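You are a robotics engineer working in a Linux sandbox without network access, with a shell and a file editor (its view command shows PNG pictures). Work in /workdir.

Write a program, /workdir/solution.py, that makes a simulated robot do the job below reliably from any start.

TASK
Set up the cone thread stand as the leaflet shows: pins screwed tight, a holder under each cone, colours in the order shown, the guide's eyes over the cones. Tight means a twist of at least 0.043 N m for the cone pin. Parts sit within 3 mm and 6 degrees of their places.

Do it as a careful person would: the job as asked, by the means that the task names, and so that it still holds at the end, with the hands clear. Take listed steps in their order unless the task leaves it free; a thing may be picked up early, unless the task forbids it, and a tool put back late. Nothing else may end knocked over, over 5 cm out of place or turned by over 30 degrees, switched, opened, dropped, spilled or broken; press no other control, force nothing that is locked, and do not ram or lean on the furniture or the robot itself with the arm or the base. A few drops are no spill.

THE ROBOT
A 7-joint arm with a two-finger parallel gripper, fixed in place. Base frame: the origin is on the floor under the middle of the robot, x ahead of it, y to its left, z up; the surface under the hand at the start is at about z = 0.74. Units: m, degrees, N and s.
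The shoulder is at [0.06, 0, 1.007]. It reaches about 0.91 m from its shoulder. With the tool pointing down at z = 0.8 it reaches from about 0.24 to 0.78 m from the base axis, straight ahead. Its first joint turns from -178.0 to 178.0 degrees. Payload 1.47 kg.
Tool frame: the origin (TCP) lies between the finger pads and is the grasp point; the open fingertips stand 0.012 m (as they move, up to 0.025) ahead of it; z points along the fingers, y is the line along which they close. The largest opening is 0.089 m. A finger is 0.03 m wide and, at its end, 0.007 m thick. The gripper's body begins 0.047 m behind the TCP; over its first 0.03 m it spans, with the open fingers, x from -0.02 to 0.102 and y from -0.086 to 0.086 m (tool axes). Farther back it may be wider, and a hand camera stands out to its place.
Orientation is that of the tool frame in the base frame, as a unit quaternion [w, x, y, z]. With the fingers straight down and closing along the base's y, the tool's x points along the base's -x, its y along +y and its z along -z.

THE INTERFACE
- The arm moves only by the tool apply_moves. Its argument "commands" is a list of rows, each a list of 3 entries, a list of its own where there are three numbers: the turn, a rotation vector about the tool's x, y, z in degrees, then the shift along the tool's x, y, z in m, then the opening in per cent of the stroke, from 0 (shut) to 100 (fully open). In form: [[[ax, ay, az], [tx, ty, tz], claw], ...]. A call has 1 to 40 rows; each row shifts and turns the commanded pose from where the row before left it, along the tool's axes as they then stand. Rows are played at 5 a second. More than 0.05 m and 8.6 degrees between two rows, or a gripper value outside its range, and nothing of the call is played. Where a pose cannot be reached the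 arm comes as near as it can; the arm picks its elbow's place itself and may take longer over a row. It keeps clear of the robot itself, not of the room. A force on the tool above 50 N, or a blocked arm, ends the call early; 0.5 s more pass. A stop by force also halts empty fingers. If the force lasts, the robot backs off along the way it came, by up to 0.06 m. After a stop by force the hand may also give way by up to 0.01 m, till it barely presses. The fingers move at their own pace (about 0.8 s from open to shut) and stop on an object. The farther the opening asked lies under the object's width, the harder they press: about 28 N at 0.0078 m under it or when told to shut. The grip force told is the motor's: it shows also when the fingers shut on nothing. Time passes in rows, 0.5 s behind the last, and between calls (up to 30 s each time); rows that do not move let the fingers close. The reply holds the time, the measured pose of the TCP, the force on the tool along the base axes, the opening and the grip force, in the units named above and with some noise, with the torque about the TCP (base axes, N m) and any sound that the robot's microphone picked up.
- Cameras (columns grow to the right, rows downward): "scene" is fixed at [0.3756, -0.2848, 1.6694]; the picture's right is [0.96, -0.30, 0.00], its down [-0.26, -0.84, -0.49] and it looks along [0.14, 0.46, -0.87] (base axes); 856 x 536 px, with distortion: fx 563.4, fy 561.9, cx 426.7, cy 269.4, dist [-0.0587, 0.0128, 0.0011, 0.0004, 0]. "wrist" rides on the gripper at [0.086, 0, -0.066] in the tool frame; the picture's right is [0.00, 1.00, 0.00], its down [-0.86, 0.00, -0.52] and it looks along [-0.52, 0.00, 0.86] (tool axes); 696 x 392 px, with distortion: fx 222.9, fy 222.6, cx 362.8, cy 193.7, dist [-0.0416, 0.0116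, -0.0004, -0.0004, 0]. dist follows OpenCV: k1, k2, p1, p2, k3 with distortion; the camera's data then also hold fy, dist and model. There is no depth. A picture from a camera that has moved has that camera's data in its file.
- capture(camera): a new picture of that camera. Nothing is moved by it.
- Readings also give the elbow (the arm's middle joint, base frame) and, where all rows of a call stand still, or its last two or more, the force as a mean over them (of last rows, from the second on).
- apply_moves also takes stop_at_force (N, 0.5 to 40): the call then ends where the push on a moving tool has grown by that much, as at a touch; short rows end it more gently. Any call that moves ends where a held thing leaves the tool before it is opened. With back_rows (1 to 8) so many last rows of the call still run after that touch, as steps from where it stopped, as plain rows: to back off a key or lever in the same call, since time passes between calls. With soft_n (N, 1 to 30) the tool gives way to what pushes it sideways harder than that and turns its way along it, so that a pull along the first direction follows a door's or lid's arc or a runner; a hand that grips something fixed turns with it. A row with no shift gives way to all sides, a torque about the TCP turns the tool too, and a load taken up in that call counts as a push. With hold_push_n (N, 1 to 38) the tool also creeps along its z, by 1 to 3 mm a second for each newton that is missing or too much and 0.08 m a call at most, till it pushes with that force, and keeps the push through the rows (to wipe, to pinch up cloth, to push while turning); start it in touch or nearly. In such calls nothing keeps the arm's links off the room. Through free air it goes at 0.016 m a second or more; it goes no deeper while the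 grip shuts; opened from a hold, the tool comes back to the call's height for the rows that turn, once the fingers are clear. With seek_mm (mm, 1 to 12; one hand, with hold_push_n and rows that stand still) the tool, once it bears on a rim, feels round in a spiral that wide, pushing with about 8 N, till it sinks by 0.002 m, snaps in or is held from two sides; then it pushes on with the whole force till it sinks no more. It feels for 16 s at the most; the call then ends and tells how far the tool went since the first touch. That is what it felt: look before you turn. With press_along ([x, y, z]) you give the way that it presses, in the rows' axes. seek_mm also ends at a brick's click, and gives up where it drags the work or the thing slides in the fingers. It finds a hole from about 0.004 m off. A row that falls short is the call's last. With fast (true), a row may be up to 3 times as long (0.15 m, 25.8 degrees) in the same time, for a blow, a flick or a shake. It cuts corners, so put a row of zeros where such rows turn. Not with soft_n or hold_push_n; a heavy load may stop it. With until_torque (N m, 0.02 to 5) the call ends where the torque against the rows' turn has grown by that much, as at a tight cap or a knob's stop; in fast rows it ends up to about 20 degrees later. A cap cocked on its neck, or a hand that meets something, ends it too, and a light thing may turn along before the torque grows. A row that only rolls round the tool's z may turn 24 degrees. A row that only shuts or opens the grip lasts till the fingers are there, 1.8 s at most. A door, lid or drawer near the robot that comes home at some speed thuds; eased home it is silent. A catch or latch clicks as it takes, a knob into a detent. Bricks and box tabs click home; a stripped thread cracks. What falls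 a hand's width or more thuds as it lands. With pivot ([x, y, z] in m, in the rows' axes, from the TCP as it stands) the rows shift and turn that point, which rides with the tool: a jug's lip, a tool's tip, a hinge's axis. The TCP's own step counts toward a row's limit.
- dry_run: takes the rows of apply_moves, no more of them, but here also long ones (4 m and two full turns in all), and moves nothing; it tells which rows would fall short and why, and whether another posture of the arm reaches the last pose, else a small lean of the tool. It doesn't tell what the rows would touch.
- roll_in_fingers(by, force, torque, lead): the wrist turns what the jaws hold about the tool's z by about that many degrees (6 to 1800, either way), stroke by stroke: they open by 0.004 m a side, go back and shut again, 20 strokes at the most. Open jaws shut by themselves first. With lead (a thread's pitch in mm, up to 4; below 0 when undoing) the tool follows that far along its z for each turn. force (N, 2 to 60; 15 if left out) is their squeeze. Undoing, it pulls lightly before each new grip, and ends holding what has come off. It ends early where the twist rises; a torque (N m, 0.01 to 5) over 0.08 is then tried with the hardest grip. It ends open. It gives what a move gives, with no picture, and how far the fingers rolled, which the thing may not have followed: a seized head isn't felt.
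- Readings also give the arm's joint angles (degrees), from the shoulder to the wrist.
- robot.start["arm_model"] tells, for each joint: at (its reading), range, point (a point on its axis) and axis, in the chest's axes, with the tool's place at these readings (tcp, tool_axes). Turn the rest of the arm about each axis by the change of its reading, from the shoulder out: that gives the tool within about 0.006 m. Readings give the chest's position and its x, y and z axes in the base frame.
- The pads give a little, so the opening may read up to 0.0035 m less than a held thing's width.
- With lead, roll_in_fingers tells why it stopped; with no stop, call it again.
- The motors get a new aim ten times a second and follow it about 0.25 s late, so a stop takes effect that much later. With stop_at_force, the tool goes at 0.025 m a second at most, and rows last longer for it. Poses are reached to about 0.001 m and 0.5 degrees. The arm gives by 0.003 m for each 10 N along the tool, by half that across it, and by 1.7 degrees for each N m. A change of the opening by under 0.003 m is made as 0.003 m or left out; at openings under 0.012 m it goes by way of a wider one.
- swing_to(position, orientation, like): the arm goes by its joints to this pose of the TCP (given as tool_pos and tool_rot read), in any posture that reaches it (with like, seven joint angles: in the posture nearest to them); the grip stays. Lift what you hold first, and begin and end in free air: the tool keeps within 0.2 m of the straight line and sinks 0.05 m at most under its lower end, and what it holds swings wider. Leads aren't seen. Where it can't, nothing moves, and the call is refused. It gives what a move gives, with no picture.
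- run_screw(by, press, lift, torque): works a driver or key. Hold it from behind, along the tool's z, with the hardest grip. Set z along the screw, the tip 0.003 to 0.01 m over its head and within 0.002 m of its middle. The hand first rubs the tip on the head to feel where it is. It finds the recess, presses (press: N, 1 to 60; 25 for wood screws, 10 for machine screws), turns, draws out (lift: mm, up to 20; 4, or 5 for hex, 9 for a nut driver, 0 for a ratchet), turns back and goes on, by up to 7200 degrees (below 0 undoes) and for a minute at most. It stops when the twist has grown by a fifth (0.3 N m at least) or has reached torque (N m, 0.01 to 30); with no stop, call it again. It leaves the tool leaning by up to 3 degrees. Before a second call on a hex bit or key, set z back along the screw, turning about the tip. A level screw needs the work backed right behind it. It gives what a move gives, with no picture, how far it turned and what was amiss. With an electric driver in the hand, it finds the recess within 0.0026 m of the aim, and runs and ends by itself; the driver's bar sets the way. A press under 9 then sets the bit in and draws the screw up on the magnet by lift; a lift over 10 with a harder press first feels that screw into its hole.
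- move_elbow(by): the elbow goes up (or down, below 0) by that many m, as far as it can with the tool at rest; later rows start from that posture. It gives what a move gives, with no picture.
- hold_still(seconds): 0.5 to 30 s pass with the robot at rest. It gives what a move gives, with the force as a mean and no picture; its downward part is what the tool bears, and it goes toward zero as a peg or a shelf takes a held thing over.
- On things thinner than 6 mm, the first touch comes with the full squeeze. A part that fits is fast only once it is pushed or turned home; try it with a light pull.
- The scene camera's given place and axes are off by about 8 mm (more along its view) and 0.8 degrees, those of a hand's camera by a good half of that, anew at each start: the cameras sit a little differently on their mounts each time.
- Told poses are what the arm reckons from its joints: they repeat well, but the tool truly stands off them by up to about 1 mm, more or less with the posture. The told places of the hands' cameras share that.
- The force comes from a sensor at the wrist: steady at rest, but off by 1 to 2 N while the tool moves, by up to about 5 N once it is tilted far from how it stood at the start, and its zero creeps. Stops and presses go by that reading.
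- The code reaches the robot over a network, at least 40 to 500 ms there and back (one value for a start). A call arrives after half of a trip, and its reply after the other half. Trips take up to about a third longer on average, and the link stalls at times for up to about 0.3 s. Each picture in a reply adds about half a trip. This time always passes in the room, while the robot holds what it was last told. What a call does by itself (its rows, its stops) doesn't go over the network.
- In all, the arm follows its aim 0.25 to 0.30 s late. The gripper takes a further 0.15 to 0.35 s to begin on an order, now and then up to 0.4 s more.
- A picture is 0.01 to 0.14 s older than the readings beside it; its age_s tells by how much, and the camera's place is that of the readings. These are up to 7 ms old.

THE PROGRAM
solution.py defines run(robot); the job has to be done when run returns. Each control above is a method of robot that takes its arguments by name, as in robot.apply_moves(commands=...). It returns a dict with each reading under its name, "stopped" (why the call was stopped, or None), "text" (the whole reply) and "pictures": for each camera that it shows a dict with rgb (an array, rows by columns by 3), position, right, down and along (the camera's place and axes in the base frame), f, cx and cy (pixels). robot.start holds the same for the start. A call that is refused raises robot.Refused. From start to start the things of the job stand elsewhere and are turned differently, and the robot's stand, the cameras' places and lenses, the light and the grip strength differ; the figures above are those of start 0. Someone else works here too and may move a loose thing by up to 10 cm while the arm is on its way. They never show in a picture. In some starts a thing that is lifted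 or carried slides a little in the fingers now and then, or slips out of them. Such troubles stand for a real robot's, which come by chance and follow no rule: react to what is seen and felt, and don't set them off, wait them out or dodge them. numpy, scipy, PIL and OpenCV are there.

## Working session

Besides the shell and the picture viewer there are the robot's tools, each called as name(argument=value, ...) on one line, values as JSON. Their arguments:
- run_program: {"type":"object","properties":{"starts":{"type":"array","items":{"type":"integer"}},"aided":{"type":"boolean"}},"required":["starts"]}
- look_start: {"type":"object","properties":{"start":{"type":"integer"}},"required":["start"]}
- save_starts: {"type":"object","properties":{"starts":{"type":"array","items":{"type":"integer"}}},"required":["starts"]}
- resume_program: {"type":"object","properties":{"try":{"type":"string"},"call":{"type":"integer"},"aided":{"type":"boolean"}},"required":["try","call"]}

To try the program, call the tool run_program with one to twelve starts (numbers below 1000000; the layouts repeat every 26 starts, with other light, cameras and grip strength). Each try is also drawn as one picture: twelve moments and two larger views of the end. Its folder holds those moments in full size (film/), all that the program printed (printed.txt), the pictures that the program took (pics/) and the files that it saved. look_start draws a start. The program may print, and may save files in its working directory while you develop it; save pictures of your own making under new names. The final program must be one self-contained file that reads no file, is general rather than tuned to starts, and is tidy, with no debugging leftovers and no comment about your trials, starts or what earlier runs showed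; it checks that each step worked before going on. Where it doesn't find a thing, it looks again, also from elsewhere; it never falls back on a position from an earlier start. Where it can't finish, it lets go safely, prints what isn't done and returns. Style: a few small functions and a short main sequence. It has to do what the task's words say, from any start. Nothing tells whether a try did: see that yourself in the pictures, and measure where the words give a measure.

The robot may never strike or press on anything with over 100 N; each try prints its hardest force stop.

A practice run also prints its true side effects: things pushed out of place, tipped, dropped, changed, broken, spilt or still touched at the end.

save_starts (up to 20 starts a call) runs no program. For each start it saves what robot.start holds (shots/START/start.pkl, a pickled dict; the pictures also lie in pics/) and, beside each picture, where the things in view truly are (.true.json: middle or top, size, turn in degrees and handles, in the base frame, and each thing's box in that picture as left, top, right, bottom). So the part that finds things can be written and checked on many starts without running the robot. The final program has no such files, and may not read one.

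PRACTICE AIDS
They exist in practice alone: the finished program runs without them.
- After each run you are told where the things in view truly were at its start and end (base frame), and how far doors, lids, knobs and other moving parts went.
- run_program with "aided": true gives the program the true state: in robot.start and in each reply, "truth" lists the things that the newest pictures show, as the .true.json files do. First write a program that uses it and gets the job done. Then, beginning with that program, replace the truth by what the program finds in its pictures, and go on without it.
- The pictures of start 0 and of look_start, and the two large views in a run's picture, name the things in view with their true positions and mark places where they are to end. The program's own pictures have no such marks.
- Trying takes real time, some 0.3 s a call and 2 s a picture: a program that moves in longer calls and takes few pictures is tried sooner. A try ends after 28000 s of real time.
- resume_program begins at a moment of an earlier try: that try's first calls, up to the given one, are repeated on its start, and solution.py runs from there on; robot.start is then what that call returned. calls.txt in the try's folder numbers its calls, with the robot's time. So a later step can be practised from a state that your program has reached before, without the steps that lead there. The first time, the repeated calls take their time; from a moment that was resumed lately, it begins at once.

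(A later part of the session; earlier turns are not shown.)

```bash
cd /workdir && cat src/p2_vision*
```

```text
# ---------------------------------------------------------------- pictures

COLOURS = ["cream", "purple", "orange"]             # the leaflet's order
TONES = {           # ranges of lightness (the table's is 1), of red over blue, and of both over green
    "teal": [(0.22, 0.72), (-0.5, -0.08), (-0.14, 0.02)],
    "brown": [(0.25, 0.72), (0.1, 0.7), (0.02, 0.16)],
    "grey": [(0.55, 1.2), (-0.35, -0.03), (-0.04, 0.07)],
    "slate": [(0.1, 0.62), (-0.45, 0.08), (-0.05, 0.08)],
    "dark": [(0, 0.55), (-2, 2), (-2, 2)],
    "cream": [(0.45, 1.15), (0.11, 0.5), (-0.1, 0.025)],
    "purple": [(0.1, 0.7), (-0.8, -0.05), (0.25, 0.9)],
    "orange": [(0.15, 0.8), (0.85, 1.9), (0.0, 0.35)],
}


def tone_maps(rgb):
    red, green, blue = np.moveaxis(cv2.GaussianBlur(rgb, None, 0.6), 2, 0)
    light = (red + green + blue) / 3
    traits = light, (red - blue) / (light + 0.05), ((red + blue) / 2 - green) / (light + 0.05)
    maps = {tone: np.all([(low <= trait) & (trait <= high) for trait, (low, high) in zip(traits, ranges)], axis=0)
            for tone, ranges in TONES.items()}
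    maps["thread"] = np.any([maps[colour] for colour in COLOURS], axis=0)
    maps["edge"] = cv2.morphologyEx(light, cv2.MORPH_GRADIENT, np.ones((5, 5))) > 0.1
    maps["shine"] = cv2.morphologyEx(light, cv2.MORPH_TOPHAT, np.ones((9, 9))) > 0.15
    table = cv2.medianBlur(np.uint8(np.where(light > 0.7, light, 1).clip(0, 1.5) * 160), 61) / 160
    on_base = cv2.morphologyEx(np.uint8(maps["teal"]), cv2.MORPH_CLOSE, np.ones((25, 25))) > 0
    maps["odd"] = ((abs(light - table) > 0.12) | on_base) & ~maps["teal"] & ~maps["brown"]
    return {**maps, **{"not " + tone: ~found for tone, found in maps.items()}}


class View:
    """A picture of the hand camera; mount corrects the camera's told place."""

    def __init__(self, picture, tool, opening, mount):
        self.tool, self.opening, self.mount = tool, opening, mount
        self.told = frame(picture["position"])
        self.told[:3, :3] = Rotation.from_matrix(np.c_[picture["right"], picture["down"], picture["along"]]).as_matrix()
        self.focal, self.centre = np.array([picture["f"], picture["fy"]]), np.array([picture["cx"], picture["cy"]])
        self.dist = picture["dist"]
        rgb = picture["rgb"].astype(np.float32)
        light = rgb.min(2)
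        self.rgb = rgb / np.median(rgb[light > 0.7 * np.percentile(light, 97)], axis=0)
        self.tones = {tone: np.pad(found, 1) for tone, found in tone_maps(self.rgb).items()}

    @property
    def pose(self):
        return self.told @ self.mount

    @property
    def eye(self):
        return self.pose[:3, 3]

    def project(self, points):
        local = apply(inv(self.pose), points)
        x, y = np.moveaxis(local[..., :2] / np.maximum(local[..., 2:], 1e-3), -1, 0)
        k1, k2, p1, p2, k3 = self.dist
        r = np.minimum(x * x + y * y, 9)
        return np.stack([x * k + 2 * p1 * x * y + p2 * (r + 2 * x * x),
                         y * k + 2 * p2 * x * y + p1 * (r + 2 * y * y)], -1) * self.focal + self.centre

    def sample(self, pixels, image=None):
        image = self.rgb if image is None else image
        return cv2.remap(image, pixels.astype(np.float32), None, cv2.INTER_CUBIC, borderMode=cv2.BORDER_REPLICATE)

    def read(self, chart, points):
        """What a chart of the picture, with a border of one pixel, holds where the points lie."""
        pixels = np.clip(self.project(points) + 1.5, 0, np.array(chart.shape[::-1]) - 1).astype(int)
        return chart[pixels[..., 1], pixels[..., 0]]

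    def shares(self, tone, points, places, yaw):
        """For each place, the share of the points (mm from it, turned by yaw) that show the tone."""
        return self.read(self.tones[tone], places[:, None] + apply(frame(yaw=yaw), points) * MM).mean(1)

    def evidence(self, tone, parts):
        """A chart that is 1 where the tone shows, -1 where it doesn't, and 0 where one of the parts is."""
        chart = np.pad(np.where(self.tones[tone][1:-1, 1:-1], 1, -1), 1).astype(np.float32)
        for part in parts:
            for solid in part.kind.solids + part.kind.marks:
                hull = cv2.convexHull(np.int32(self.project(apply(part.pose, solid.corners)) + 1.5))
                cv2.polylines(chart, [hull], True, 0, 5)
                if solid not in SLAB.solids + RACK.solids:
                    cv2.fillConvexPoly(chart, hull, 0)
        return cv2.GaussianBlur(chart, None, 0.8)

    def points_on(self, pixels, heights):
        """The points at these heights that the pixels show."""
        rays = cv2.undistortPoints((pixels - self.centre) / self.focal, np.eye(3), np.array(self.dist, float))[:, 0]
        rays = np.c_[rays, np.ones(len(rays))] @ self.pose[:3, :3].T
        return self.eye + rays * ((heights - self.eye[2]) / np.minimum(rays[:, 2], -0.1))[:, None]

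    def sees(self, points, parts=(), margin=1.5 * MM):
        """Whether each point is in the picture, and hidden neither by the hand nor by the parts."""
        pixels = self.project(points)
        seen = ((pixels > 3) & (pixels < np.array(self.rgb.shape[1::-1]) - 4)).all(1)
        screens = [(self.tool, hand_solids(round(self.opening / MM))[:-2])]
        for pose, solids in screens + [(part.pose, part.kind.solids) for part in parts]:
            eye, local = apply(inv(pose), self.eye), apply(inv(pose), points)
            for solid in solids:
                seen[seen] = ~solid.hides(eye, local[seen], margin)
        return seen


# ---------------------------------------------------------------- fitting outlines

def outline(view, part, others):
    """The part's visible outline: points and directions on the part, normals in the picture, and which are dark."""
    kind, eye, found = part.kind, apply(inv(part.pose), view.eye), []
    for solid in kind.solids + kind.marks:
        points, along, outward = solid.outline(eye, 2.5 * norm(eye - solid.corners.mean(0)) / view.focal[0])
        free = np.ones(len(points), bool)
        for other in kind.solids:
            if other is not solid:
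                free &= ~other.hides(eye, points, -0.2 * MM)
        found.append(np.c_[points, along, outward, np.full(len(points), solid.dark)][free])
    found = np.vstack(found)
    found = found[view.sees(apply(part.pose, found[:, :3]), others)]
    pixels, ahead, beside = (view.project(apply(part.pose, found[:, :3] + 0.1 * MM * way))
                             for way in (0, found[:, 3:6], found[:, 6:9]))
    normals = unit((ahead - pixels)[:, ::-1] * [1, -1])
    normals *= np.sign(((beside - pixels) * normals).sum(1))[:, None]
    return found[:, :3], pixels, normals, found[:, 9] > 0


def match_edges(view, part, others, reach):
    """For each visible outline point, the clearest edge within reach pixels across it, and its contrast."""
    points, pixels, normals, dark = outline(view, part, others)
    if not len(points):
        return points, pixels, normals, np.zeros(0), dark
    steps = np.arange(-reach - 1, reach + 1.1, 0.5)
    profile = view.sample(pixels[:, None] + steps[:, None] * normals[:, None])
    rise = (profile[:, 2:] - profile[:, :-2]) / np.sqrt(0.1 + profile.mean((1, 2), keepdims=True))
    slope = np.where(dark[:, None], rise.mean(2), norm(rise, axis=2) / np.sqrt(3))
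    before, at, after = slope[:, :-2], slope[:, 1:-1], slope[:, 2:]
    peaks = np.where((at >= before) & (at > after), at, 0)
    best = np.arange(len(points)), (peaks / (1 + (steps[2:-2] / reach) ** 2)).argmax(1)
    offset = steps[2:-2][best[1]] + np.clip(0.25 * (before - after) / (before - 2 * at + after - 1e-9), -0.3, 0.3)[best]
    return points, pixels + offset[:, None] * normals, normals, peaks[best], dark


def misfit(view, pose, edges):
    points, pixels, normals = edges[:3]
    return ((view.project(apply(pose, points)) - pixels) * normals).sum(1)


def agreement(view, part, others=()):
    """The share of the part's visible outline that lies on an edge running its way."""
    _, pixels, normals, contrast, dark = edges = match_edges(view, part, others, 3)
    if not len(pixels):
        return 0.0
    ways = np.stack([normals, -normals, normals[:, ::-1] * [1, -1], normals[:, ::-1] * [-1, 1]], 1)
    tones = view.sample(pixels[:, None] + 0.7 * ways)
    across, along = norm(tones[:, ::2] - tones[:, 1::2], axis=2).T
    on_edge = (abs(misfit(view, part.pose, edges)) < 1.2) & (contrast > 0.03) & (along < 0.45 * across)
    shares = [on_edge[group].sum() / (group.sum() + 2) for group in (dark, ~dark) if group.sum() > 3]
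    return np.prod(shares) ** (1 / len(shares)) if shares else 0.0


def adjust(place, spread, views, parts, others=(), reaches=(8, 5, 3, 2, 2)):
    """Finds the numbers, expected within spread of zero, for which place(numbers) lays the parts on their edges."""
    numbers, spread = np.zeros(len(spread)), np.array(spread)
    for reach in reaches:
        place(numbers * spread)
        matches = [(view, part, match_edges(view, part, [p for p in (*parts, *others) if p is not part], reach))
                   for view in views for part in parts]
        trust = np.minimum(np.concatenate([edges[3] for *_, edges in matches]) / 0.08, 1) ** 2

        def misfits(trial):
            place(trial * spread)
            return np.concatenate([misfit(view, part.pose, edges) for view, part, edges in matches])

        now = misfits(numbers)
        slopes = np.transpose([(misfits(numbers + 0.01 * way) - now) / 0.01 for way in np.eye(len(spread))])
        step = np.zeros(len(spread))
        for tolerance in np.geomspace(reach, reach / 5, 6):
            weighted = slopes.T * trust / (1 + ((now + slopes @ step) / tolerance) ** 2)
            step = -np.linalg.solve(weighted @ slopes + np.eye(len(spread)), weighted @ now + numbers)
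        numbers += step
    place(numbers * spread)
    return numbers * spread


def refine(views, part, spread, others=(), axes=None, **options):
    """The part, moved onto its edges by shifts and turns about axes of the size of spread (mm and degrees)."""
    part, start = replace(part), part.pose
    axes = frame(part.position) if axes is None else axes

    def place(change):
        part.pose = axes @ nudge(change) @ inv(axes) @ start

    adjust(place, np.r_[np.multiply(spread[:3], MM), np.radians(spread[3:])], views, [part], others, **options)
    return part


# ---------------------------------------------------------------- finding parts

def ring(radius, z, count=12):
    return [(radius * np.cos(a), radius * np.sin(a), z) for a in np.arange(count) * 2 * np.pi / count]


def border(x, y, z):
    return [(u * x, v * y, z) for u in (-1, -0.5, 0, 0.5, 1) for v in (-1, 0, 1) if max(abs(u), abs(v)) == 1]


CLEAR = 0.38                                        # the agreement above which a part counts as seen
WIRES = [(x, y, 3) for x in (-80, 0, 80) for y in (-60, -35)] + [(x, 0, 3) for x in (-75, -45, 45, 75)]
LOOKS = {           # steps of place (mm) and yaw; then tones, the points that should show them, and what share must
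    "base": (6, 6, [("teal", [(0, 0, 18), (30, 0, 18), (-30, 0, 18)], 0.6), ("teal", border(115, 51, 18), 0.7),
                  ("not teal", border(140, 77, 10), 0.7)]),
    "rack": (5, 6, [("brown", border(45, 16, 25), 0.5), ("brown", border(86, 16, 25), 0.6),
                       ("not brown", border(112, 45, 12), 0.7), ("not dark", border(112, 45, 12), 0.5)]),
    "holder": (2.5, 360, [("dark", [(0, 0, 34)], 1), ("grey", ring(10.5, 34), 0.8), ("dark", ring(2, 34, 4), 0.5)]),
    "cone": (3, 360, [("thread", ring(23, 14, 6), 0.3), ("not thread", ring(7, 99), 0.7), ("edge", ring(12, 99), 0.7),
                    ("dark", ring(6, 99), 0), ("thread", ring(23, 14), 0.3), ("not thread", ring(45, 10), 0.4)]),
    "guide": (3, 3, [("slate", ring(8, 26, 6), 0.8), ("not dark", ring(36, 10), 0.6), ("edge", WIRES, 0.7),
                   ("not edge", [(x, y, 0) for x in (-40, 40) for y in (-30, -60, 25)], 0.5)]),
}


def guesses(view, kind):
    """Poses on the table, likeliest first, at which the picture has the kind's tones."""
    step, turn, probes = LOOKS[kind.name]
    side = np.arange(-0.5, 0.5, step * MM)
    places = np.stack(np.meshgrid(side + view.eye[0], side + view.eye[1], TABLE), -1).reshape(-1, 3)
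    places = places[view.shares(*probes[0][:2], places, 0) >= probes[0][2]]
    found = []
    for yaw in range(0, 360, turn):
        left, score = places, np.zeros(len(places))
        for tone, points, needed in probes[1:]:
            share = view.shares(tone, points, left, yaw)
            left, score = left[share >= needed], (score + share)[share >= needed]
        found += [(-s, *place, yaw) for s, place in zip(score, left)]
    found = np.array(sorted(found)).reshape(-1, 5)
    poses = []
    while len(found) and len(poses) < 8:
        near = (norm(found[:, 1:3] - found[0, 1:3], axis=1) < 0.02) & (abs(wrap(found[:, 4] - found[0, 4])) < 30)
        best = found[near & (found[:, 0] == found[0, 0])]
        poses.append(frame(best[:, 1:4].mean(0), found[0, 4] + wrap(best[:, 4] - found[0, 4]).mean()))
        found = found[~near]
    return poses


def sighted(view, part, others=(), slack=5, **options):
    """The part as it stands in the picture within about slack mm of where it was thought to be, and how clearly."""
    part = refine([view], part, (slack, slack, 0, 0, 0, 0.8 * slack * part.kind.square), others, **options)
    part.seen = view.sees(part.cloud, others).mean()
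    part.score = agreement(view, part, others)
    return part


def locate(kind, views, others=()):
    """The parts of this kind that stand on the table, the clearest first."""
    found = [sighted(view, Part(kind, pose), slack=8) for view in views for pose in guesses(view, kind)]
    found = sorted((part for part in found if part.score > CLEAR), key=lambda part: -part.score * part.seen)
    backed = []
    for part in distinct(found, 0.008, 8)[:10]:
        again = [sighted(view, part, others) for view in views]
        backing = [(other.score - CLEAR) * other.seen for other in again]
        best = again[np.argmax(backing)]
        best.score = max(backing) + sum(backing)
        if kind is CONE:
            best.colour = max(COLOURS, key=lambda tone: sum(
                view.shares(tone, ring(23, 14) + ring(20, 50), best.position[None], 0) for view in views))
        backed += [best] * int(best.score > 0.05)
    return distinct(sorted(backed, key=lambda part: -part.score), 0.04, 180)


def distinct(parts, apart, turn):
    """The parts without those that lie within apart (m) and turn (degrees) of an earlier one."""
    kept = []
    for part in parts:
        if all(norm(part.middle - other.middle) > apart or (part.kind.square and not close(part.pose, other.pose, 1, turn))
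               for other in kept):
            kept.append(part)
    return kept


def spine(*heights):
    return [(0, 0, z) for z in heights]


def flanks(*rings):
    return [(0, side * radius, z) for z, radius in rings for side in (-1, 1)]


def taper(foot, top, count, out=0):
    """Points on both flanks from one (height, radius) to another, moved out by so many mm."""
    return flanks(*np.linspace(foot, top, count) + [0, out])


SURE, FAINT = 0.45, 0.28                            # the scores above which a lost part is, or may be, found
LEAST = {PIN: 0.7, MAST: 1.1, HOLDER: 0.2, CONE: 0.6, GUIDE: 0.6}       # tone scores worth a closer look
EYES = [(x + dx, y - 60, 2) for x in (-80, 0, 80) for dx, y, _ in ring(5, 0, 3)]
BODIES = {          # tones, the points that show them while the part's x faces the camera, and their weight
    PIN: [("shine", spine(*range(12, 80, 6)), 1), ("not shine", taper((20, 8), (70, 8), 3) + spine(4, 86), 0.5),
          ("edge", spine(0, 3), 0.2), ("not edge", spine(-8, 90), 0.2)],
    MAST: [("odd", spine(*range(5, 180, 14)), 0.6), ("edge", taper((5, 7), (175, 7), 8), 0.6),
           ("not edge", taper((15, 17), (165, 17), 4), 0.4), ("not odd", spine(-7, -14, 187, 194), 0.3)],
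    HOLDER: [("grey", ring(22, 2, 6) + ring(12, 31, 6), 0.8),
             ("edge", taper((2, 26), (3, 26), 1) + taper((15, 18.5), (33, 15.4), 3), 0.5),
             ("not grey", taper((2, 32), (34, 21), 3) + ring(22, -8, 4) + ring(12, 42, 4), 0.6), ("dark", spine(0, 34), 0.3)],
    CONE: [("{}", taper((14, 28), (82, 21), 4, -5) + spine(14, 48), 1.1),
           ("not {}", taper((14, 28), (82, 21), 4, 4) + ring(24, -2, 4) + ring(16, 100, 4), 0.8)],
    GUIDE: [("slate", ring(9, 6, 6) + ring(9, 21, 6), 0.5), ("not slate", ring(28, 13, 6), 0.3), ("edge", WIRES + EYES, 0.6),
            ("not edge", [(x, y, 2) for x in (-100, -40, 40, 100) for y in (-30, -60, 25)], 0.5)],
}


def tumbles(part, views, others, doubt):
    """The part at rest in the poses, likeliest first, in which it has its tones in all the pictures."""
    kind, random, count = part.kind, np.random.default_rng(0), 20000
    charts = [[view.evidence(tone.format(part.colour), others) for tone, *_ in BODIES[kind]] for view in views]
    middle = UP * kind.height / 2
    probes, rim = [np.array(points) * MM - middle for _, points, _ in BODIES[kind]], random.choice(kind.cloud, 60) - middle

    def settled(places, turns):
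        points = places[:, None] + rim @ turns.inv().as_matrix()
        return places + UP * (support(points, others) - points[..., 2]).max(1)[:, None]

    def merits(places, turns):
        total, axes = -doubt(places) - 2 * (places[:, 2] - support(places, others)), turns.inv().as_matrix()
        total += 0.5 * (kind is MAST) * axes[:, 2, 2] ** 4     # it shows less of its tones where it stands
        for view, shown in zip(views, charts):
            if kind is not GUIDE:
                axes[:, 1] = unit(np.cross(axes[:, 2], view.eye - places))
                axes[:, 0] = np.cross(axes[:, 1], axes[:, 2])
            for chart, points, (*_, weight) in zip(shown, probes, BODIES[kind]):
                total += weight / len(views) * view.read(chart, places[:, None] + points @ axes).mean(1)
        return total

    places = np.vstack([view.points_on(random.choice(np.argwhere(shown[0].T > 0.5 * shown[0].max()) - 1.0, count),
                                       TABLE + 0.15 * random.random(count) ** 2) for view, shown in zip(views, charts)])
    odds = np.exp(4 * np.mean([view.read(shown[0], places) for view, shown in zip(views, charts)], 0) - 8 * doubt(places))
    turns = Rotation.from_euler("ZYZ", random.normal(0, [9, 0.1, 9], (count, 3))
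                                + random.integers(0, 3, (count, 1)) * [0, np.pi / 2, 0])
    places = settled(random.choice(places, count, p=odds / odds.sum()) - turns.apply(random.choice(probes[0], count)), turns)
    scores = merits(places, turns)
    for kept, spread in ((2000, 8), (1000, 6), (500, 5), (300, 4), (200, 3), (200, 2), (200, 1)):
        best = np.argsort(-scores)[:kept]
        places, turns, scores = places[best], turns[best], scores[best]
        for _ in range(8):
            jolts = random.normal(0, spread * MM, (2, kept, 3))
            turned_to = Rotation.from_rotvec(jolts[1] / abs(probes[0]).max()) * turns
            moved_to = settled(places + jolts[0], turned_to)
            gains = (merits(moved_to, turned_to) - scores).clip(0)
            places[gains > 0], turns[gains > 0], scores = moved_to[gains > 0], turned_to[gains > 0], scores + gains
    changes = np.c_[places - turns.apply(middle), turns.as_rotvec()]
    return [replace(part, pose=nudge(changes[index]), score=scores[index]) for index in np.argsort(-scores)]


def attitudes(rough):
    """The poses from which to fit a part whose tones give its place well, but less so how it is turned."""
    kind, middle = rough.kind, frame(rough.middle)
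    if kind in (HOLDER, CONE):
        turns = [(0, 0), (0, 180)] + [(yaw, 100) for yaw in range(0, 360, 45)]
        return [rough.pose] + [middle @ frame((0, 0, 0), *turn) @ frame(-UP * kind.height / 2) for turn in turns]
    return [rough.pose @ frame(yaw=turn) for turn in {PIN: (), MAST: (0, 30, 60), GUIDE: (0,)}[kind]]


def mistaken(fit, others):
    """Whether the fit lies inside a cone or inside another part of its kind."""
    return any(other.kind.solids[0].gap(apply(inv(other.pose), fit.middle[None])) < 0
               for other in others if other.kind in (CONE, fit.kind))


def locate_fallen(part, views, others, doubt):
    """The lost part in its likeliest pose, however it lies or stands, with a score that doubt(places) lowers."""
    kind, roughs = part.kind, [rough for rough in tumbles(part, views, others, doubt) if rough.score > LEAST[part.kind]]
    roughs = distinct(roughs, 0.02, 20 if kind is GUIDE else 180)[:3]
    found = [replace(rough, score=0.4 * rough.score) for rough in roughs if kind is PIN]    # its outline is faint
    below = frame([*part.position[:2], support(part.position[None], others)[0]], bearing(part.pose[:3, 0]))
    for pose in [below] + [seat.goals[0] for seat in part.seats] + [pose for rough in roughs for pose in attitudes(rough)]:
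        fit = replace(part, pose=pose)
        fit = refine(views, fit, (6, 6, 6, 8, 8, 8), others, frame(fit.middle))
        shares = np.array([view.sees(fit.cloud, others).mean() for view in views])
        fit.score = shares @ [agreement(view, fit, others) for view in views] / max(shares.sum(), 1.5)
        fit.score -= 0.2 * doubt(fit.middle[None])[0] + 20 * max(0.0, TABLE - 0.003 - fit.cloud[:, 2].min())
        found.append(fit)
    found = [replace(fit, score=fit.score - mistaken(fit, others)) for fit in found]
    best = squared(max(found, key=lambda fit: fit.score), part.position)
    gap = (best.cloud[:, 2] - support(best.cloud, others)).min()
    return best if best.plumb or abs(gap) > 0.005 else replace(best, pose=shifted(best.pose, -UP * gap))


def squared(part, foot):
    """The part, plumb or flat where it nearly is; a shaft is rolled so that its y is level, its foot nearest to foot."""
    kind, axis = part.kind, part.pose[:3, 2]
    if kind is MAST and axis @ (part.middle - foot + 0.1 * UP) < 0:
        axis = -axis
    lean = np.degrees(np.arccos(np.clip(axis[2], -1, 1)))
    if lean < 5:
        turn = frame(yaw=bearing(part.pose[:3, 0]))
    elif kind is GUIDE:
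        return part
    else:
        turn = frame((0, 0, 0), bearing(axis), 90 if kind is PIN and abs(lean - 90) < 8 else lean)
    return replace(part, pose=frame(part.middle) @ turn @ frame(-UP * kind.height / 2))


def calibrate(views, base, others, reaches):
    """The correction of the camera's told place with which the base lies on its edges in all pictures."""
    start, mount = base.pose, views[-1].mount

    def place(change):
        base.pose = start @ nudge([*change[6:8], 0, 0, 0, change[8]])
        for view in views:
            view.mount = mount @ nudge(change)

    adjust(place, [6 * MM] * 3 + [0.015] * 3 + [15 * MM, 15 * MM, 0.03], views, [base], others, reaches)
    return views[-1].mount
```

```bash
cd /workdir && cat src/p3_arm*
```

```text
# ---------------------------------------------------------------- reach and clearance

SHOULDER = np.array([0.06, 0.0, 1.007])
UPPER_ARM, FOREARM, WRIST_OFFSET, HAND_LENGTH = 0.2977, 0.3512, 0.076, 0.247
FOREARM_KINK = np.radians(12.75)
STROKE = 0.089
PAD = 0.010                                         # from the fingertips to the middle of the grip
PIN_WIDTH, PITCH = 0.010, 0.001                     # the pins' width and the pitch of their thread
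CLUTTER = 0.08                                      # how high other things may stand round the parts
CRUISE = TABLE + 0.13                               # the empty hand stays above the standing cones
ALOFT = TABLE + 0.29                                # above the leaflet


def azimuth(position):
    return bearing(position - SHOULDER)


def posture(tool):
    """For the arm with its elbow up: spare reach, elbow, wrist, the last joint's turn and the wrist's bend."""
    axis = tool[:3, 2]
    neck = tool[:3, 3] - HAND_LENGTH * axis
    forearm = outward = neck - SHOULDER
    for _ in range(4):
        side = unit(forearm - (forearm @ axis) * axis)
        sense = np.sign(side @ outward)
        wrist = neck - WRIST_OFFSET * sense * side
        span, line = norm(wrist - SHOULDER), unit(wrist - SHOULDER)
        above = unit(UP - line[2] * line)
        bend = np.arccos(min(1.0, (FOREARM ** 2 + span ** 2 - UPPER_ARM ** 2) / (2 * FOREARM * span)))
        forearm = np.cos(bend + FOREARM_KINK) * line - np.sin(bend + FOREARM_KINK) * above
    elbow = wrist - FOREARM * (np.cos(bend) * line - np.sin(bend) * above)
    return (UPPER_ARM + FOREARM - span, elbow, wrist, bearing(sense * side @ tool[:3, :2]),
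            sense * np.degrees(np.arccos(np.clip(forearm @ axis, -1, 1))))


def spare_reach(tool):
    spare, _, wrist, turn, _ = posture(tool)
    return min(spare, norm((wrist - SHOULDER)[:2]) - 0.15) if abs(turn) < 155 else -1.0


def within_reach(tool):
    """The pose, drawn towards the robot as far as is needed."""
    inward = unit((SHOULDER - tool[:3, 3]) * [1, 1, 0])
    for _ in range(8):
        tool = shifted(tool, inward * max(0.0, 0.015 - posture(tool)[0]))
    return tool


def link_gap(points, a, b):
    share = np.clip((points - a) @ (b - a) / norm(b - a) ** 2, 0, 1)
    return norm(points - a - share[:, None] * (b - a), axis=1).min()


def corners(tool, solids):
    return apply(tool, np.vstack([solid.corners for solid in solids]))


def lowest_point(tool, opening, load=None):
    lowest = corners(tool, hand_solids(round(opening / MM)))[:, 2].min()
    return min(lowest, apply(tool, load.cloud)[:, 2].min()) if load else lowest


def arc(start, goal, step):
    """Poses a step apart from start to goal: round the shoulder, little tilted and within the last joint's range."""
    def polar(tool):
        around = azimuth(tool[:3, 3])
        return np.array([around, norm(tool[:2, 3] - SHOULDER[:2]), tool[2, 3],
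                         wrap(heading_of(tool) - around), tilt_of(tool), roll_of(tool)])

    keys, poses = np.array([polar(start)] * 2 + [polar(goal)] * 2), [start]
    if abs(keys[1, 3] - keys[2, 3]) > 20:
        keys[1:3, 4:] = keys[1:3, 4:].clip([-15, 0], [30, 0])
    for a, b in zip(keys, keys[1:]):
        change = b - a
        length = norm([np.radians(change[0]) * max(a[1], b[1]), change[1], change[2]])
        count = int(max(length / step, norm([change[0] + change[3], *change[4:]]) / 7.5) + 0.95)
        for around, radius, z, turn, *lean in np.linspace(a, b, count + 1)[1:]:
            poses.append(hand([*(SHOULDER[:2] + radius * frame(yaw=around)[:2, 0]), z], around + turn, *lean))
    return poses


class Room:
    """What the arm keeps off: the parts, and whatever may stand beyond the table that is known to be bare."""

    def __init__(self, parts, bare, mishaps=()):
        self.parts, self.bounds, self.mishaps, self.strains = parts, ConvexHull(bare).equations, mishaps, {}
        self.cloud = np.vstack([np.zeros((1, 3))] + [part.cloud for part in parts])
        self.floor = KDTree(self.cloud[:, :2])

    def beyond(self, points):
        return (points[:, :2] @ self.bounds[:, :2].T + self.bounds[:, 2]).max(1)

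    def headroom(self, points):
        return (points[:, 2] - support(points, self.parts) - (2 * self.beyond(points) - 0.06).clip(0, CLUTTER)).min()

    def clearance(self, tool, opening, load=None, above=0.0):
        """The least gap from hand, arm and load (a part posed in the tool frame) to what stands higher than above."""
        elbow, wrist = posture(tool)[1:3]
        neck, solids = tool[:3, 3] - HAND_LENGTH * tool[:3, 2], hand_solids(round(opening / MM))
        gaps = [self.headroom(corners(tool, solids[:2] + solids[-2:])), self.headroom(wrist[None]) - 0.055]
        cloud = self.cloud[(self.cloud[:, 2] > above) & (norm(self.cloud - tool[:3, 3], axis=1) < 0.45)]
        if len(cloud):
            gaps += [link_gap(cloud, neck, wrist) - 0.06, link_gap(cloud, wrist, elbow) - 0.075]
        bodies = [(tool, solid) for solid in solids]
        if load:
            gaps.append(self.headroom(apply(tool, load.cloud)))
            bodies += [(tool @ load.pose, solid) for solid in load.kind.solids]
        return min(gaps + [solid.gap(apply(inv(pose), cloud)) for pose, solid in bodies])

    def strain(self, tool, rise, opening):
        """How awkward it is to come straight down to the pose from rise above it; infinite where it can't be done."""
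        key = *np.round(tool[:3].ravel(), 3), rise, opening
        if key not in self.strains:
            spare, gap = min(spare_reach(tool), spare_reach(shifted(tool, UP * rise))), 0.04
            points = corners(tool, hand_solids(round(opening / MM)))
            free = spare > 0.004 and (points[:, 2] - support(points, self.parts)).min() > 0.001
            for height in (0, 0.025, 0.05, 0.08, 0.12):
                pose = shifted(tool, UP * height)
                if free and gap > 0.003:
                    pose = pose if height < rise else within_reach(pose)
                    gap = min(gap, self.clearance(pose, opening, above=points[:, 2].min()))
            turn, bend = posture(tool)[3:]          # a nearly straight wrist may flip over
            cost = 0.012 / spare + 0.02 / gap + (turn / 150) ** 2 + np.clip(8 - bend / 3, 0, 6)
            cost += 3 * sum(close(tool, pose, 0.1, 10) for pose in self.mishaps)
            self.strains[key] = cost if free and gap > 0.003 else np.inf
        return self.strains[key]

    def route(self, start, goal, opening, load=None):
        """A way from start to goal: over the parts for the empty hand, low and round them with a load."""
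        floor, gap, step = (TABLE + 0.03, 0.02, 0.025) if load else (CRUISE, 0.03, 0.04)
        if load and any(part.lost for part in self.parts):
            floor = ALOFT - 0.07

        def lifted(pose):
            rise = floor - lowest_point(pose, opening, load)
            pose = shifted(pose, UP * (rise if load else max(rise, 0.0)))
            while pose[2, 3] < TABLE + 0.4 and self.clearance(within_reach(pose), opening, load) < gap:
                pose = shifted(pose, UP * 0.015)
            return pose

        def risk(way):
            places = np.array([pose[:3, 3] for pose in way])
            length = norm(np.diff(places[:, :2], axis=0), axis=1).sum()
            return (places[:, 2] + 2 * (self.beyond(places) + 0.04).clip(0)).mean() + 0.1 * length

        straight = arc(start, goal, step)
        places = np.array([pose[:3, 3] for pose in straight])
        shares = norm((places - places[0])[:, :2], axis=1) / (norm((places[-1] - places[0])[:2]) + 1e-9)
        asides = np.sin(np.pi * shares)[:, None] * np.cross(UP, places[-1] - places[0])
        way = min(([lifted(shifted(pose, bulge * aside)) for pose, aside in zip(straight, asides)]
                   for bulge in ((0, -0.15, 0.15, -0.3, 0.3) if load else (0,))), key=risk)
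        heights = maximum_filter1d([pose[2, 3] for pose in way], 3)
        return [within_reach(shifted(pose, UP * (height - pose[2, 3]))) for pose, height in zip(way, heights)] + [goal]


# ---------------------------------------------------------------- the arm

class Arm:
    """The robot, moved by absolute poses."""

    def __init__(self, robot):
        self.robot, self.state, self.claw = robot, robot.start, 100.0

    @property
    def tool(self):
        pose = frame(self.state["tool_pos"])
        pose[:3, :3] = Rotation.from_quat(np.roll(self.state["tool_rot"], -1)).as_matrix()
        return pose

    @property
    def opening(self):
        return self.state["grip_width"]

    def still(self, count=1):
        return [[[0, 0, 0], [0, 0, 0], self.claw]] * count

    def play(self, rows, **options):
        """Plays the rows; returns why they were stopped, if so."""
        for first in range(0, len(rows), 40):
            self.state = self.robot.apply_moves(commands=rows[first:first + 40], **options)
            if self.state["stopped"]:
                return self.state["stopped"]
        return None

    def rows(self, poses, step=0.045, turn_step=8.4):
        rows, aim = [], self.tool
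        for pose in poses:
            turn = Rotation.from_matrix(aim[:3, :3].T @ pose[:3, :3]).as_rotvec()
            shift = pose[:3, 3] - aim[:3, 3]
            count = int(max(norm(shift) / step, np.degrees(norm(turn)) / turn_step)) + 1
            for _ in range(count):
                change = np.r_[shift @ aim[:3, :3], turn] / count
                rows.append([np.degrees(change[3:]).tolist(), change[:3].tolist(), self.claw])
                aim = aim @ nudge(change)
        return rows

    def follow(self, poses, step=0.045, **options):
        """Goes through the poses and comes to rest; returns why it was stopped, if so."""
        return self.play(self.rows(poses, step) + self.still(2), **options)

    def can_follow(self, poses):
        sample = poses[::-1][::len(poses) // 41 + 1][::-1]
        return not self.robot.dry_run(commands=self.rows(sample, 1, 180)).get("would fall short")

    def press(self, count, **options):
        """Pushes gently down for so many rows."""
        self.play(self.still(count), hold_push_n=8, press_along=(-UP @ self.tool[:3, :3]).tolist(), **options)

    def wind(self, angle, tilt):
        """Turns clockwise about the plumb line through the pads, following the pins' thread."""
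        count = int(np.ceil(abs(angle) / (8 if tilt else 20)))
        down, pads = -UP @ hand((0, 0, 0), 0, tilt)[:3, :3], UP * (finger_reach(PIN_WIDTH) - PAD)
        turn = np.round(down * angle / count, 6)
        shift = pads - Rotation.from_rotvec(turn, degrees=True).apply(pads) + turn / 360 * PITCH
        self.play([[turn.tolist(), shift.tolist(), self.claw]] * count + self.still(2))

    def twist(self, about):
        """The torque against a clockwise turn about the plumb line through a point."""
        return self.state["moment"][2] - np.cross(about - self.tool[:3, 3], self.state["ft_force"])[2]

    def grip(self, opening):
        self.claw = 100 * opening / STROKE
        self.play(self.still())

    @property
    def flipped(self):
        return abs(self.state["joint angles"][4]) > 90 and abs(tilt_of(self.tool)) < 20

    def raise_elbow(self):
        if norm(self.state["elbow"] - posture(self.tool)[1]) > 0.04:
            self.state = self.robot.move_elbow(by=0.1)

    def swing(self, tool):
        """Goes to the pose by the joints, into the posture with the elbow up."""
        around = azimuth(tool[:3, 3])
        like = [around, 10, 0, 100, 0, 75, -wrap(heading_of(tool) - around)]
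        turn = np.roll(Rotation.from_matrix(tool[:3, :3]).as_quat(), 1)
        self.state = self.robot.swing_to(position=tool[:3, 3].tolist(), orientation=turn.tolist(), like=like)
        self.play(self.still(2))
```

```bash
cd /workdir && sed -n 1,300p src/p4_task*
```

```text
# ---------------------------------------------------------------- choosing grips

TILTS = (0, 15, 30, 45, 60, -15, -30)
RISE = 0.055                                        # how far over a grip the hand stops and looks
ROOM = 0.028                                        # how much wider than a part the fingers open
LYING = {PIN: 90, MAST: 90, HOLDER: 106, CONE: 95}  # how far parts lean when they lie
RIGHTING = {HOLDER: (0, 20, 35), CONE: (0, 8), GUIDE: (0,)}     # the leans from which parts come to stand
THREAD = 0.006                                      # how far a pin is screwed down
TIGHT = 0.043                                       # N m


@dataclass
class Grip:
    turn: float = 0.0                               # of the hand about the part's axis
    tilt: float = 0.0
    level: float = 0.046                            # how far down on the part the fingers reach
    width: float = PIN_WIDTH                        # of the part there
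    opening: float = PIN_WIDTH + ROOM
    skew: float = 0.0                               # the closing fingers turn a square part straight by this
    cost: float = np.inf


def grip_pose(part, grip):
    """The tool pose that takes the part, with the fingertips just clear of what it rests on."""
    across = (part.pose @ frame(yaw=grip.turn))[:3, 1]
    tool = hand((0, 0, 0), bearing(np.cross(across, UP)) + grip.skew, grip.tilt, np.degrees(np.arcsin(across[2])))
    level = grip.level + abs(part.pose[:3, 2] @ tool[:3, :3]) @ [0.015, 0, PAD]
    tool = shifted(tool, apply(part.pose, UP * level)) @ frame(UP * (PAD - finger_reach(grip.width)))
    rise = part.cloud[:, 2].min() + 0.0012 - min(lowest_point(tool, grip.width), lowest_point(tool, grip.opening))
    return shifted(tool, unit(np.cross(across, np.cross(UP, across))) * max(0.0, rise) / norm(across[:2]))


def gripped(part, grip, tool):
    """The part in the tool frame, once the closing fingers have squared and centred it."""
    pose = inv(tool) @ part.pose
    centre, axis, across = apply(pose, UP * grip.level) * [1, 0, 1], unit(pose[:3, 2] * [1, 0, 1]), [0, -1, 0]
    pose[:3] = np.c_[np.cross(across, axis), across, axis, centre - grip.level * axis]
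    return replace(part, pose=pose @ frame(yaw=-grip.turn * (part.kind is GUIDE)))


def well_held(load, grip):
    """Whether the load's axis passes between the pads, and the load keeps clear of the hand's body."""
    axis = apply(load.pose, np.linspace(UP * 0, UP * load.kind.height, 90))
    between = (abs(axis[:, 0]) < 0.0135) & (axis[:, 2] < finger_reach(grip.width) - 0.0015)
    return between.any() and min(solid.gap(load.cloud) for solid in hand_solids(0)[:2] + hand_solids(0)[-2:]) > 0.004


def awkwardness(tilt):
    return (tilt / (35 if tilt > 0 else 22)) ** 2 if -62 < tilt < 80 else np.inf


def grips(part):
    """The ways to take the part, the plainest first."""
    kind, found = part.kind, []
    rolls = {turn: abs((part.pose @ frame(yaw=turn))[2, 1]) for turn in range(0, 360, min(kind.symmetry, 90))}
    holds = list(enumerate(kind.holds.items()))[:1 if part.plumb else None]
    for turn, tilt, (rank, (level, width)), room, skew in product(
            rolls, TILTS, holds, (ROOM, 0.012), (0, -10, 10) if kind is GUIDE else (0,)):
        cost = awkwardness(tilt) + 10 * rolls[turn] + rank + 6 * (room < ROOM) + 0.3 * abs(skew)
        found += [Grip(turn, tilt, level * MM, width * MM, width * MM + room, skew, cost)] * int(rolls[turn] < 0.72)
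    return sorted(found, key=lambda grip: grip.cost)


def best_goal(load, opening, place, room, limit=np.inf):
    """How awkward it is to set the load down at the place (infinite if over limit), and at which of its goals."""
    tools, best = [goal @ inv(load.pose) for goal in place.goals], (np.inf, None)
    for cost, index in sorted((awkwardness(tilt_of(tool)) + 10 * abs(tool[2, 1]), i) for i, tool in enumerate(tools)):
        if cost + 0.5 < limit:
            cost += room.strain(tools[index], place.hover, opening)
            best, limit = ((cost, index), cost) if cost < limit else (best, limit)
    return best


def takings(part, room, limit=np.inf):
    """The grips that are free, the plainest first, each with the load that it gives."""
    for grip in grips(part):
        if grip.cost > limit:
            break
        tool = grip_pose(part, grip)
        grip.cost += room.strain(tool, RISE, grip.opening)
        if grip.cost < limit and well_held(gripped(part, grip, tool), grip):
            yield grip, gripped(part, grip, tool)


def best_grip(ways, place, room, limit=np.inf):
    """Of the takings, the grip with which the part is best brought to the place; its cost is infinite if over limit."""
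    best = Grip()
    for grip, load in ways:
        cost = grip.cost + best_goal(load, grip.opening, place, room, limit - grip.cost)[0]
        best, limit = (replace(grip, cost=cost), cost) if cost < limit else (best, limit)
    return best


def free_spots(part, room):
    """Spots on the bare table near the part that are far from other things."""
    spots = np.stack(np.meshgrid(np.arange(-0.3, 0.9, 0.02), np.arange(-0.6, 0.9, 0.02), TABLE), -1).reshape(-1, 3)
    spots = spots[(room.beyond(spots) < 0) & (support(spots, room.parts) == TABLE)]
    merits = (np.minimum(room.floor.query(spots[:, :2])[0], 0.05 - room.beyond(spots)).clip(0, 0.12)
              - 0.1 * norm(spots - part.middle, axis=1) - 0.2 * abs(norm((spots - SHOULDER)[:, :2], axis=1) - 0.47))
    for _ in range(5):
        spot = spots[np.argmax(merits)]
        merits[norm(spots - spot, axis=1) < 0.07] = -1
        yield spot


def resting(kind, spot, leans, room):
    """The poses with these leans in which a part of the kind has room at the spot, grouped by their heading."""
    for lean, yaw in product(leans, range(0, 360, 30)):
        points = apply(frame((0, 0, 0), yaw, lean), kind.cloud)
        shift = spot - [*points.mean(0)[:2], points[:, 2].min()]
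        if room.floor.query((points + shift)[:, :2])[0].min() > 0.015 and room.beyond(points + shift).max() < 0.02:
            yield [frame(shift, yaw, lean) @ frame(yaw=turn) for turn in ((0, 180) if lean else (0,))]


def stopovers(part, place, room):
    """Places on the table where the part may be stood or laid, each with the place to aim for from there, if any."""
    kind, spots = part.kind, list(free_spots(part, room))
    if kind in (HOLDER, CONE):
        stands = [Place(sum(resting(kind, spot, RIGHTING[kind], room), [])) for spot in spots]
        yield from ((stand, None) for stand in stands)
    for index, spot in enumerate(spots):
        for poses in resting(kind, spot, RIGHTING[kind] if kind is GUIDE else [LYING[kind]], room):
            yield Place(poses), stands[index] if kind in (HOLDER, CONE) else place


def next_leg(part, place, room):
    """The grip and the place for the part's next move: its seat, or on the way there a place on the table."""
    ways, best, limit = list(takings(part, room, 5 if part.plumb else np.inf)), None, np.inf
    if part.plumb or part.kind in (PIN, MAST):
        grip = best_grip(ways, place, room)
        if grip.cost == np.inf:
            ways = list(takings(part, room))
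            grip = best_grip(ways, place, room)
        if grip.cost < np.inf:
            return grip, place
    for stop, onward in stopovers(part, place, room):
        grip = best_grip(ways, stop, room, limit - 20 * bool(onward))
        cost = grip.cost + 20 * bool(onward)
        if onward and cost < limit:
            there = replace(part, pose=stop.goals[0])
            cost += best_grip(takings(there, room, min(8, limit - cost)), onward, room, limit - cost).cost
        best, limit = ((grip, stop), cost) if cost < limit else (best, limit)
    if not best:
        raise Trouble(f"there is no way to take the {part}")
    return best


def best_stroke(pin, room):
    """The grip that begins the widest stroke with which the hand can screw the pin, and that stroke's span."""
    turns, strokes = azimuth(pin.position) - bearing(pin.pose[:3, 0]) + np.arange(140, -141, -10), []

    def free(grip):
        tool = grip_pose(pin, grip)
        return min(spare_reach(tool), room.clearance(tool, grip.opening)) > 0.01

    for tilt in (0, 8, 15, 22, 30):
        for fits, run in groupby([Grip(turn, tilt) for turn in turns], free):
            run = list(run)
            while fits and run and room.strain(grip_pose(pin, run[0]), RISE, run[0].opening) == np.inf:
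                run.pop(0)
            if fits and len(run) > 3:
                strokes.append((run[0], run[0].turn - run[-1].turn))
    if not strokes:
        raise Trouble("there is no room to turn the pin")
    return max(strokes, key=lambda stroke: stroke[1] * (1 if stroke[0].tilt else 2) - 2 * stroke[0].tilt)


# ---------------------------------------------------------------- knowing where the parts are

LOOSE = CONE, HOLDER, GUIDE                         # the parts that stand about on the table


def round_shoulder(around, radius, height=0.0):
    return np.r_[SHOULDER[:2] + radius * frame(yaw=around)[:2, 0], TABLE + height]


class Bench:
    """The arm, and what it knows of the parts."""

    def __init__(self, robot):
        self.arm, self.mount = Arm(robot), np.eye(4)
        self.bare = np.eye(3, 2) * MM               # the corners of the table that is known to be bare
        self.held = self.load = self.grip = None    # the part in the fingers, its copy in the tool frame, its grip
        self.target, self.mishaps = np.eye(4), []   # where the hand went last, and where things have gone wrong
        unknown = frame(round_shoulder(30, 0.5))
        self.base, rack = Part(BASE, unknown, lost=True), Part(RACK, unknown, lost=True)
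        self.parts = [self.base, rack] + [Part(CONE, unknown, colour, lost=True) for colour in COLOURS]
        self.parts += [Part(kind, unknown, lost=True) for kind in (HOLDER, HOLDER, HOLDER, GUIDE)]
        for kind, at in zip((PIN, PIN, PIN, MAST), RACK_PINS + [RACK_MAST]):
            seat = seat_in(rack, at, kind)
            self.parts.append(Part(kind, seat.goals[0], carrier=rack, seats=[seat]))

    def others(self, *parts):
        return [part for part in self.parts if part not in parts and not (part.carrier or part).lost]

    def room(self, *without):
        """What is in the arm's way; a base or a rack that is lost still counts where it was last."""
        parts = [part for part in self.parts if part not in without and (not part.lost or part.kind in (BASE, RACK))]
        return Room(parts, self.bare, self.mishaps)

    def look(self):
        picture = self.arm.robot.capture(camera="wrist")["pictures"]["wrist"]
        return View(picture, self.arm.tool, self.arm.opening, self.mount)

    def go(self, poses, step=0.045, **options):
        """Goes through the poses, minding the load; returns why it was stopped, if so."""
        stopped = self.arm.follow(poses, step, **options)
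        if self.held and ("left the tool" in (stopped or "") or self.arm.opening < self.grip.width - 0.007):
            part = self.held
            part.pose = self.arm.tool @ self.load.pose
            self.let_go()
            raise Trouble(f"the {part} slipped out")
        return stopped

    def let_go(self):
        """Opens the fingers and draws them off."""
        self.held = self.load = None
        self.arm.grip(self.grip.opening)
        self.go([shifted(self.arm.tool, UP * RISE)])

    def travel(self, tool, opening=STROKE):
        """Goes to the pose; empty fingers take the opening on the way."""
        arm, self.target = self.arm, tool
        if not self.held:
            arm.claw = 100 * opening / STROKE
        for last in (False, True):
            near = close(arm.tool, tool, 0.012, 8)
            way = [tool] if near else self.room().route(arm.tool, tool, max(arm.opening, opening * (not self.held)), self.load)
            arrived = arm.can_follow(way) and not self.go(way, 0.03 if self.held else 0.045)
            if arrived and close(arm.tool, tool, 0.008, 3) and not arm.flipped:
                return arm.raise_elbow()
            if not last:
                self.untangle(azimuth(tool[:3, 3]))
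        raise Trouble("the hand didn't get to its place")

    def lift(self):
        """Raises the hand over all that stands on the table."""
        self.go([within_reach(shifted(self.arm.tool, UP * max(0.0, ALOFT - lowest_point(self.arm.tool, 0, self.load))))])

    def untangle(self, around):
        """Brings the arm into its plain posture, high over the table."""
        self.lift()
        tool = hand(round_shoulder(around, 0.45), around)
        self.arm.swing(shifted(tool, UP * (ALOFT + 0.05 - lowest_point(tool, 0, self.load))))

    def circle(self, spot, height=0.245):
        """Four pictures from all round a spot."""
        if self.held:
            height += self.load.kind.height
        above, views = within_reach(hand([*spot[:2], TABLE + height], 0))[:3, 3], []
        for turn in np.array([-135, -45, 45, 135]) * (1 if wrap(heading_of(self.arm.tool) - azimuth(above)) < 0 else -1):
            self.travel(hand(above, azimuth(above) + turn))
            views.append(self.look())
        return views

    def survey(self):
        """Finds the base, works out from it how the camera sits, and then finds the other parts."""
        arm, views, slabs = self.arm, [], []
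        self.lift()
        for radius in (0.52, 0.42, 0.6):
            for around in sorted(range(-25, 90, 27), reverse=bool(azimuth(arm.tool[:3, 3]) > 30)) * (not slabs):
                (self.travel if views else arm.swing)(hand(round_shoulder(around, radius, 0.32), around, 28))
                views.append(self.look())
            slabs = slabs or locate(SLAB, views[-5:])
        if slabs:
            views += self.circle(slabs[0].position)
            calibrate(views[-4:], slabs[0], [], (20, 14, 10, 6, 4, 3))
            self.review(views[-4:], [BASE])
        if self.base.lost:
            raise Trouble("the base wasn't found")
        self.mount = calibrate(views, self.base, [], (6, 4, 3, 2))
        self.review(views, [RACK, *LOOSE])
        self.mount = calibrate(views, self.base, self.others(self.base), (3, 2))

    def update(self, part, pose):
        """Takes the part's new pose; what stands in it goes with it, and the table under it is bare."""
        for other in self.parts:
            if other.carrier is part:
                other.pose = pose @ inv(part.pose) @ other.pose
        part.pose, part.lost = pose, False
        points = np.vstack([self.bare[norm(self.bare, axis=1) > 0.01], part.cloud[:, :2]])
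        self.bare = points[ConvexHull(points).vertices]

    def review(self, views, kinds=LOOSE):
        """Takes from the pictures the places of standing parts that were lost or have been moved."""
        for kind in kinds:
            loose = [part for part in self.parts if part.kind is kind and not part.carrier and part is not self.held]
            others = self.others(*loose, *[part for part in self.parts if part.carrier in loose])
            found = locate(FULL_RACK if kind is RACK else kind, views, others) if loose else []
            found = [seen for seen in found if seen.score > 0.25 and support(seen.position[None], others) == TABLE]

            def shift(part, seen):
                return 0.02 if part.lost else norm(part.position - seen.position)

            for seen in sorted(found, key=lambda seen: min(shift(part, seen) for part in loose) >= 0.02):
                part = min(loose, key=lambda part: shift(part, seen) + (part.colour != seen.colour), default=None)
                if part and part.colour == seen.colour and shift(part, seen) < 0.13:
                    loose.remove(part)
```

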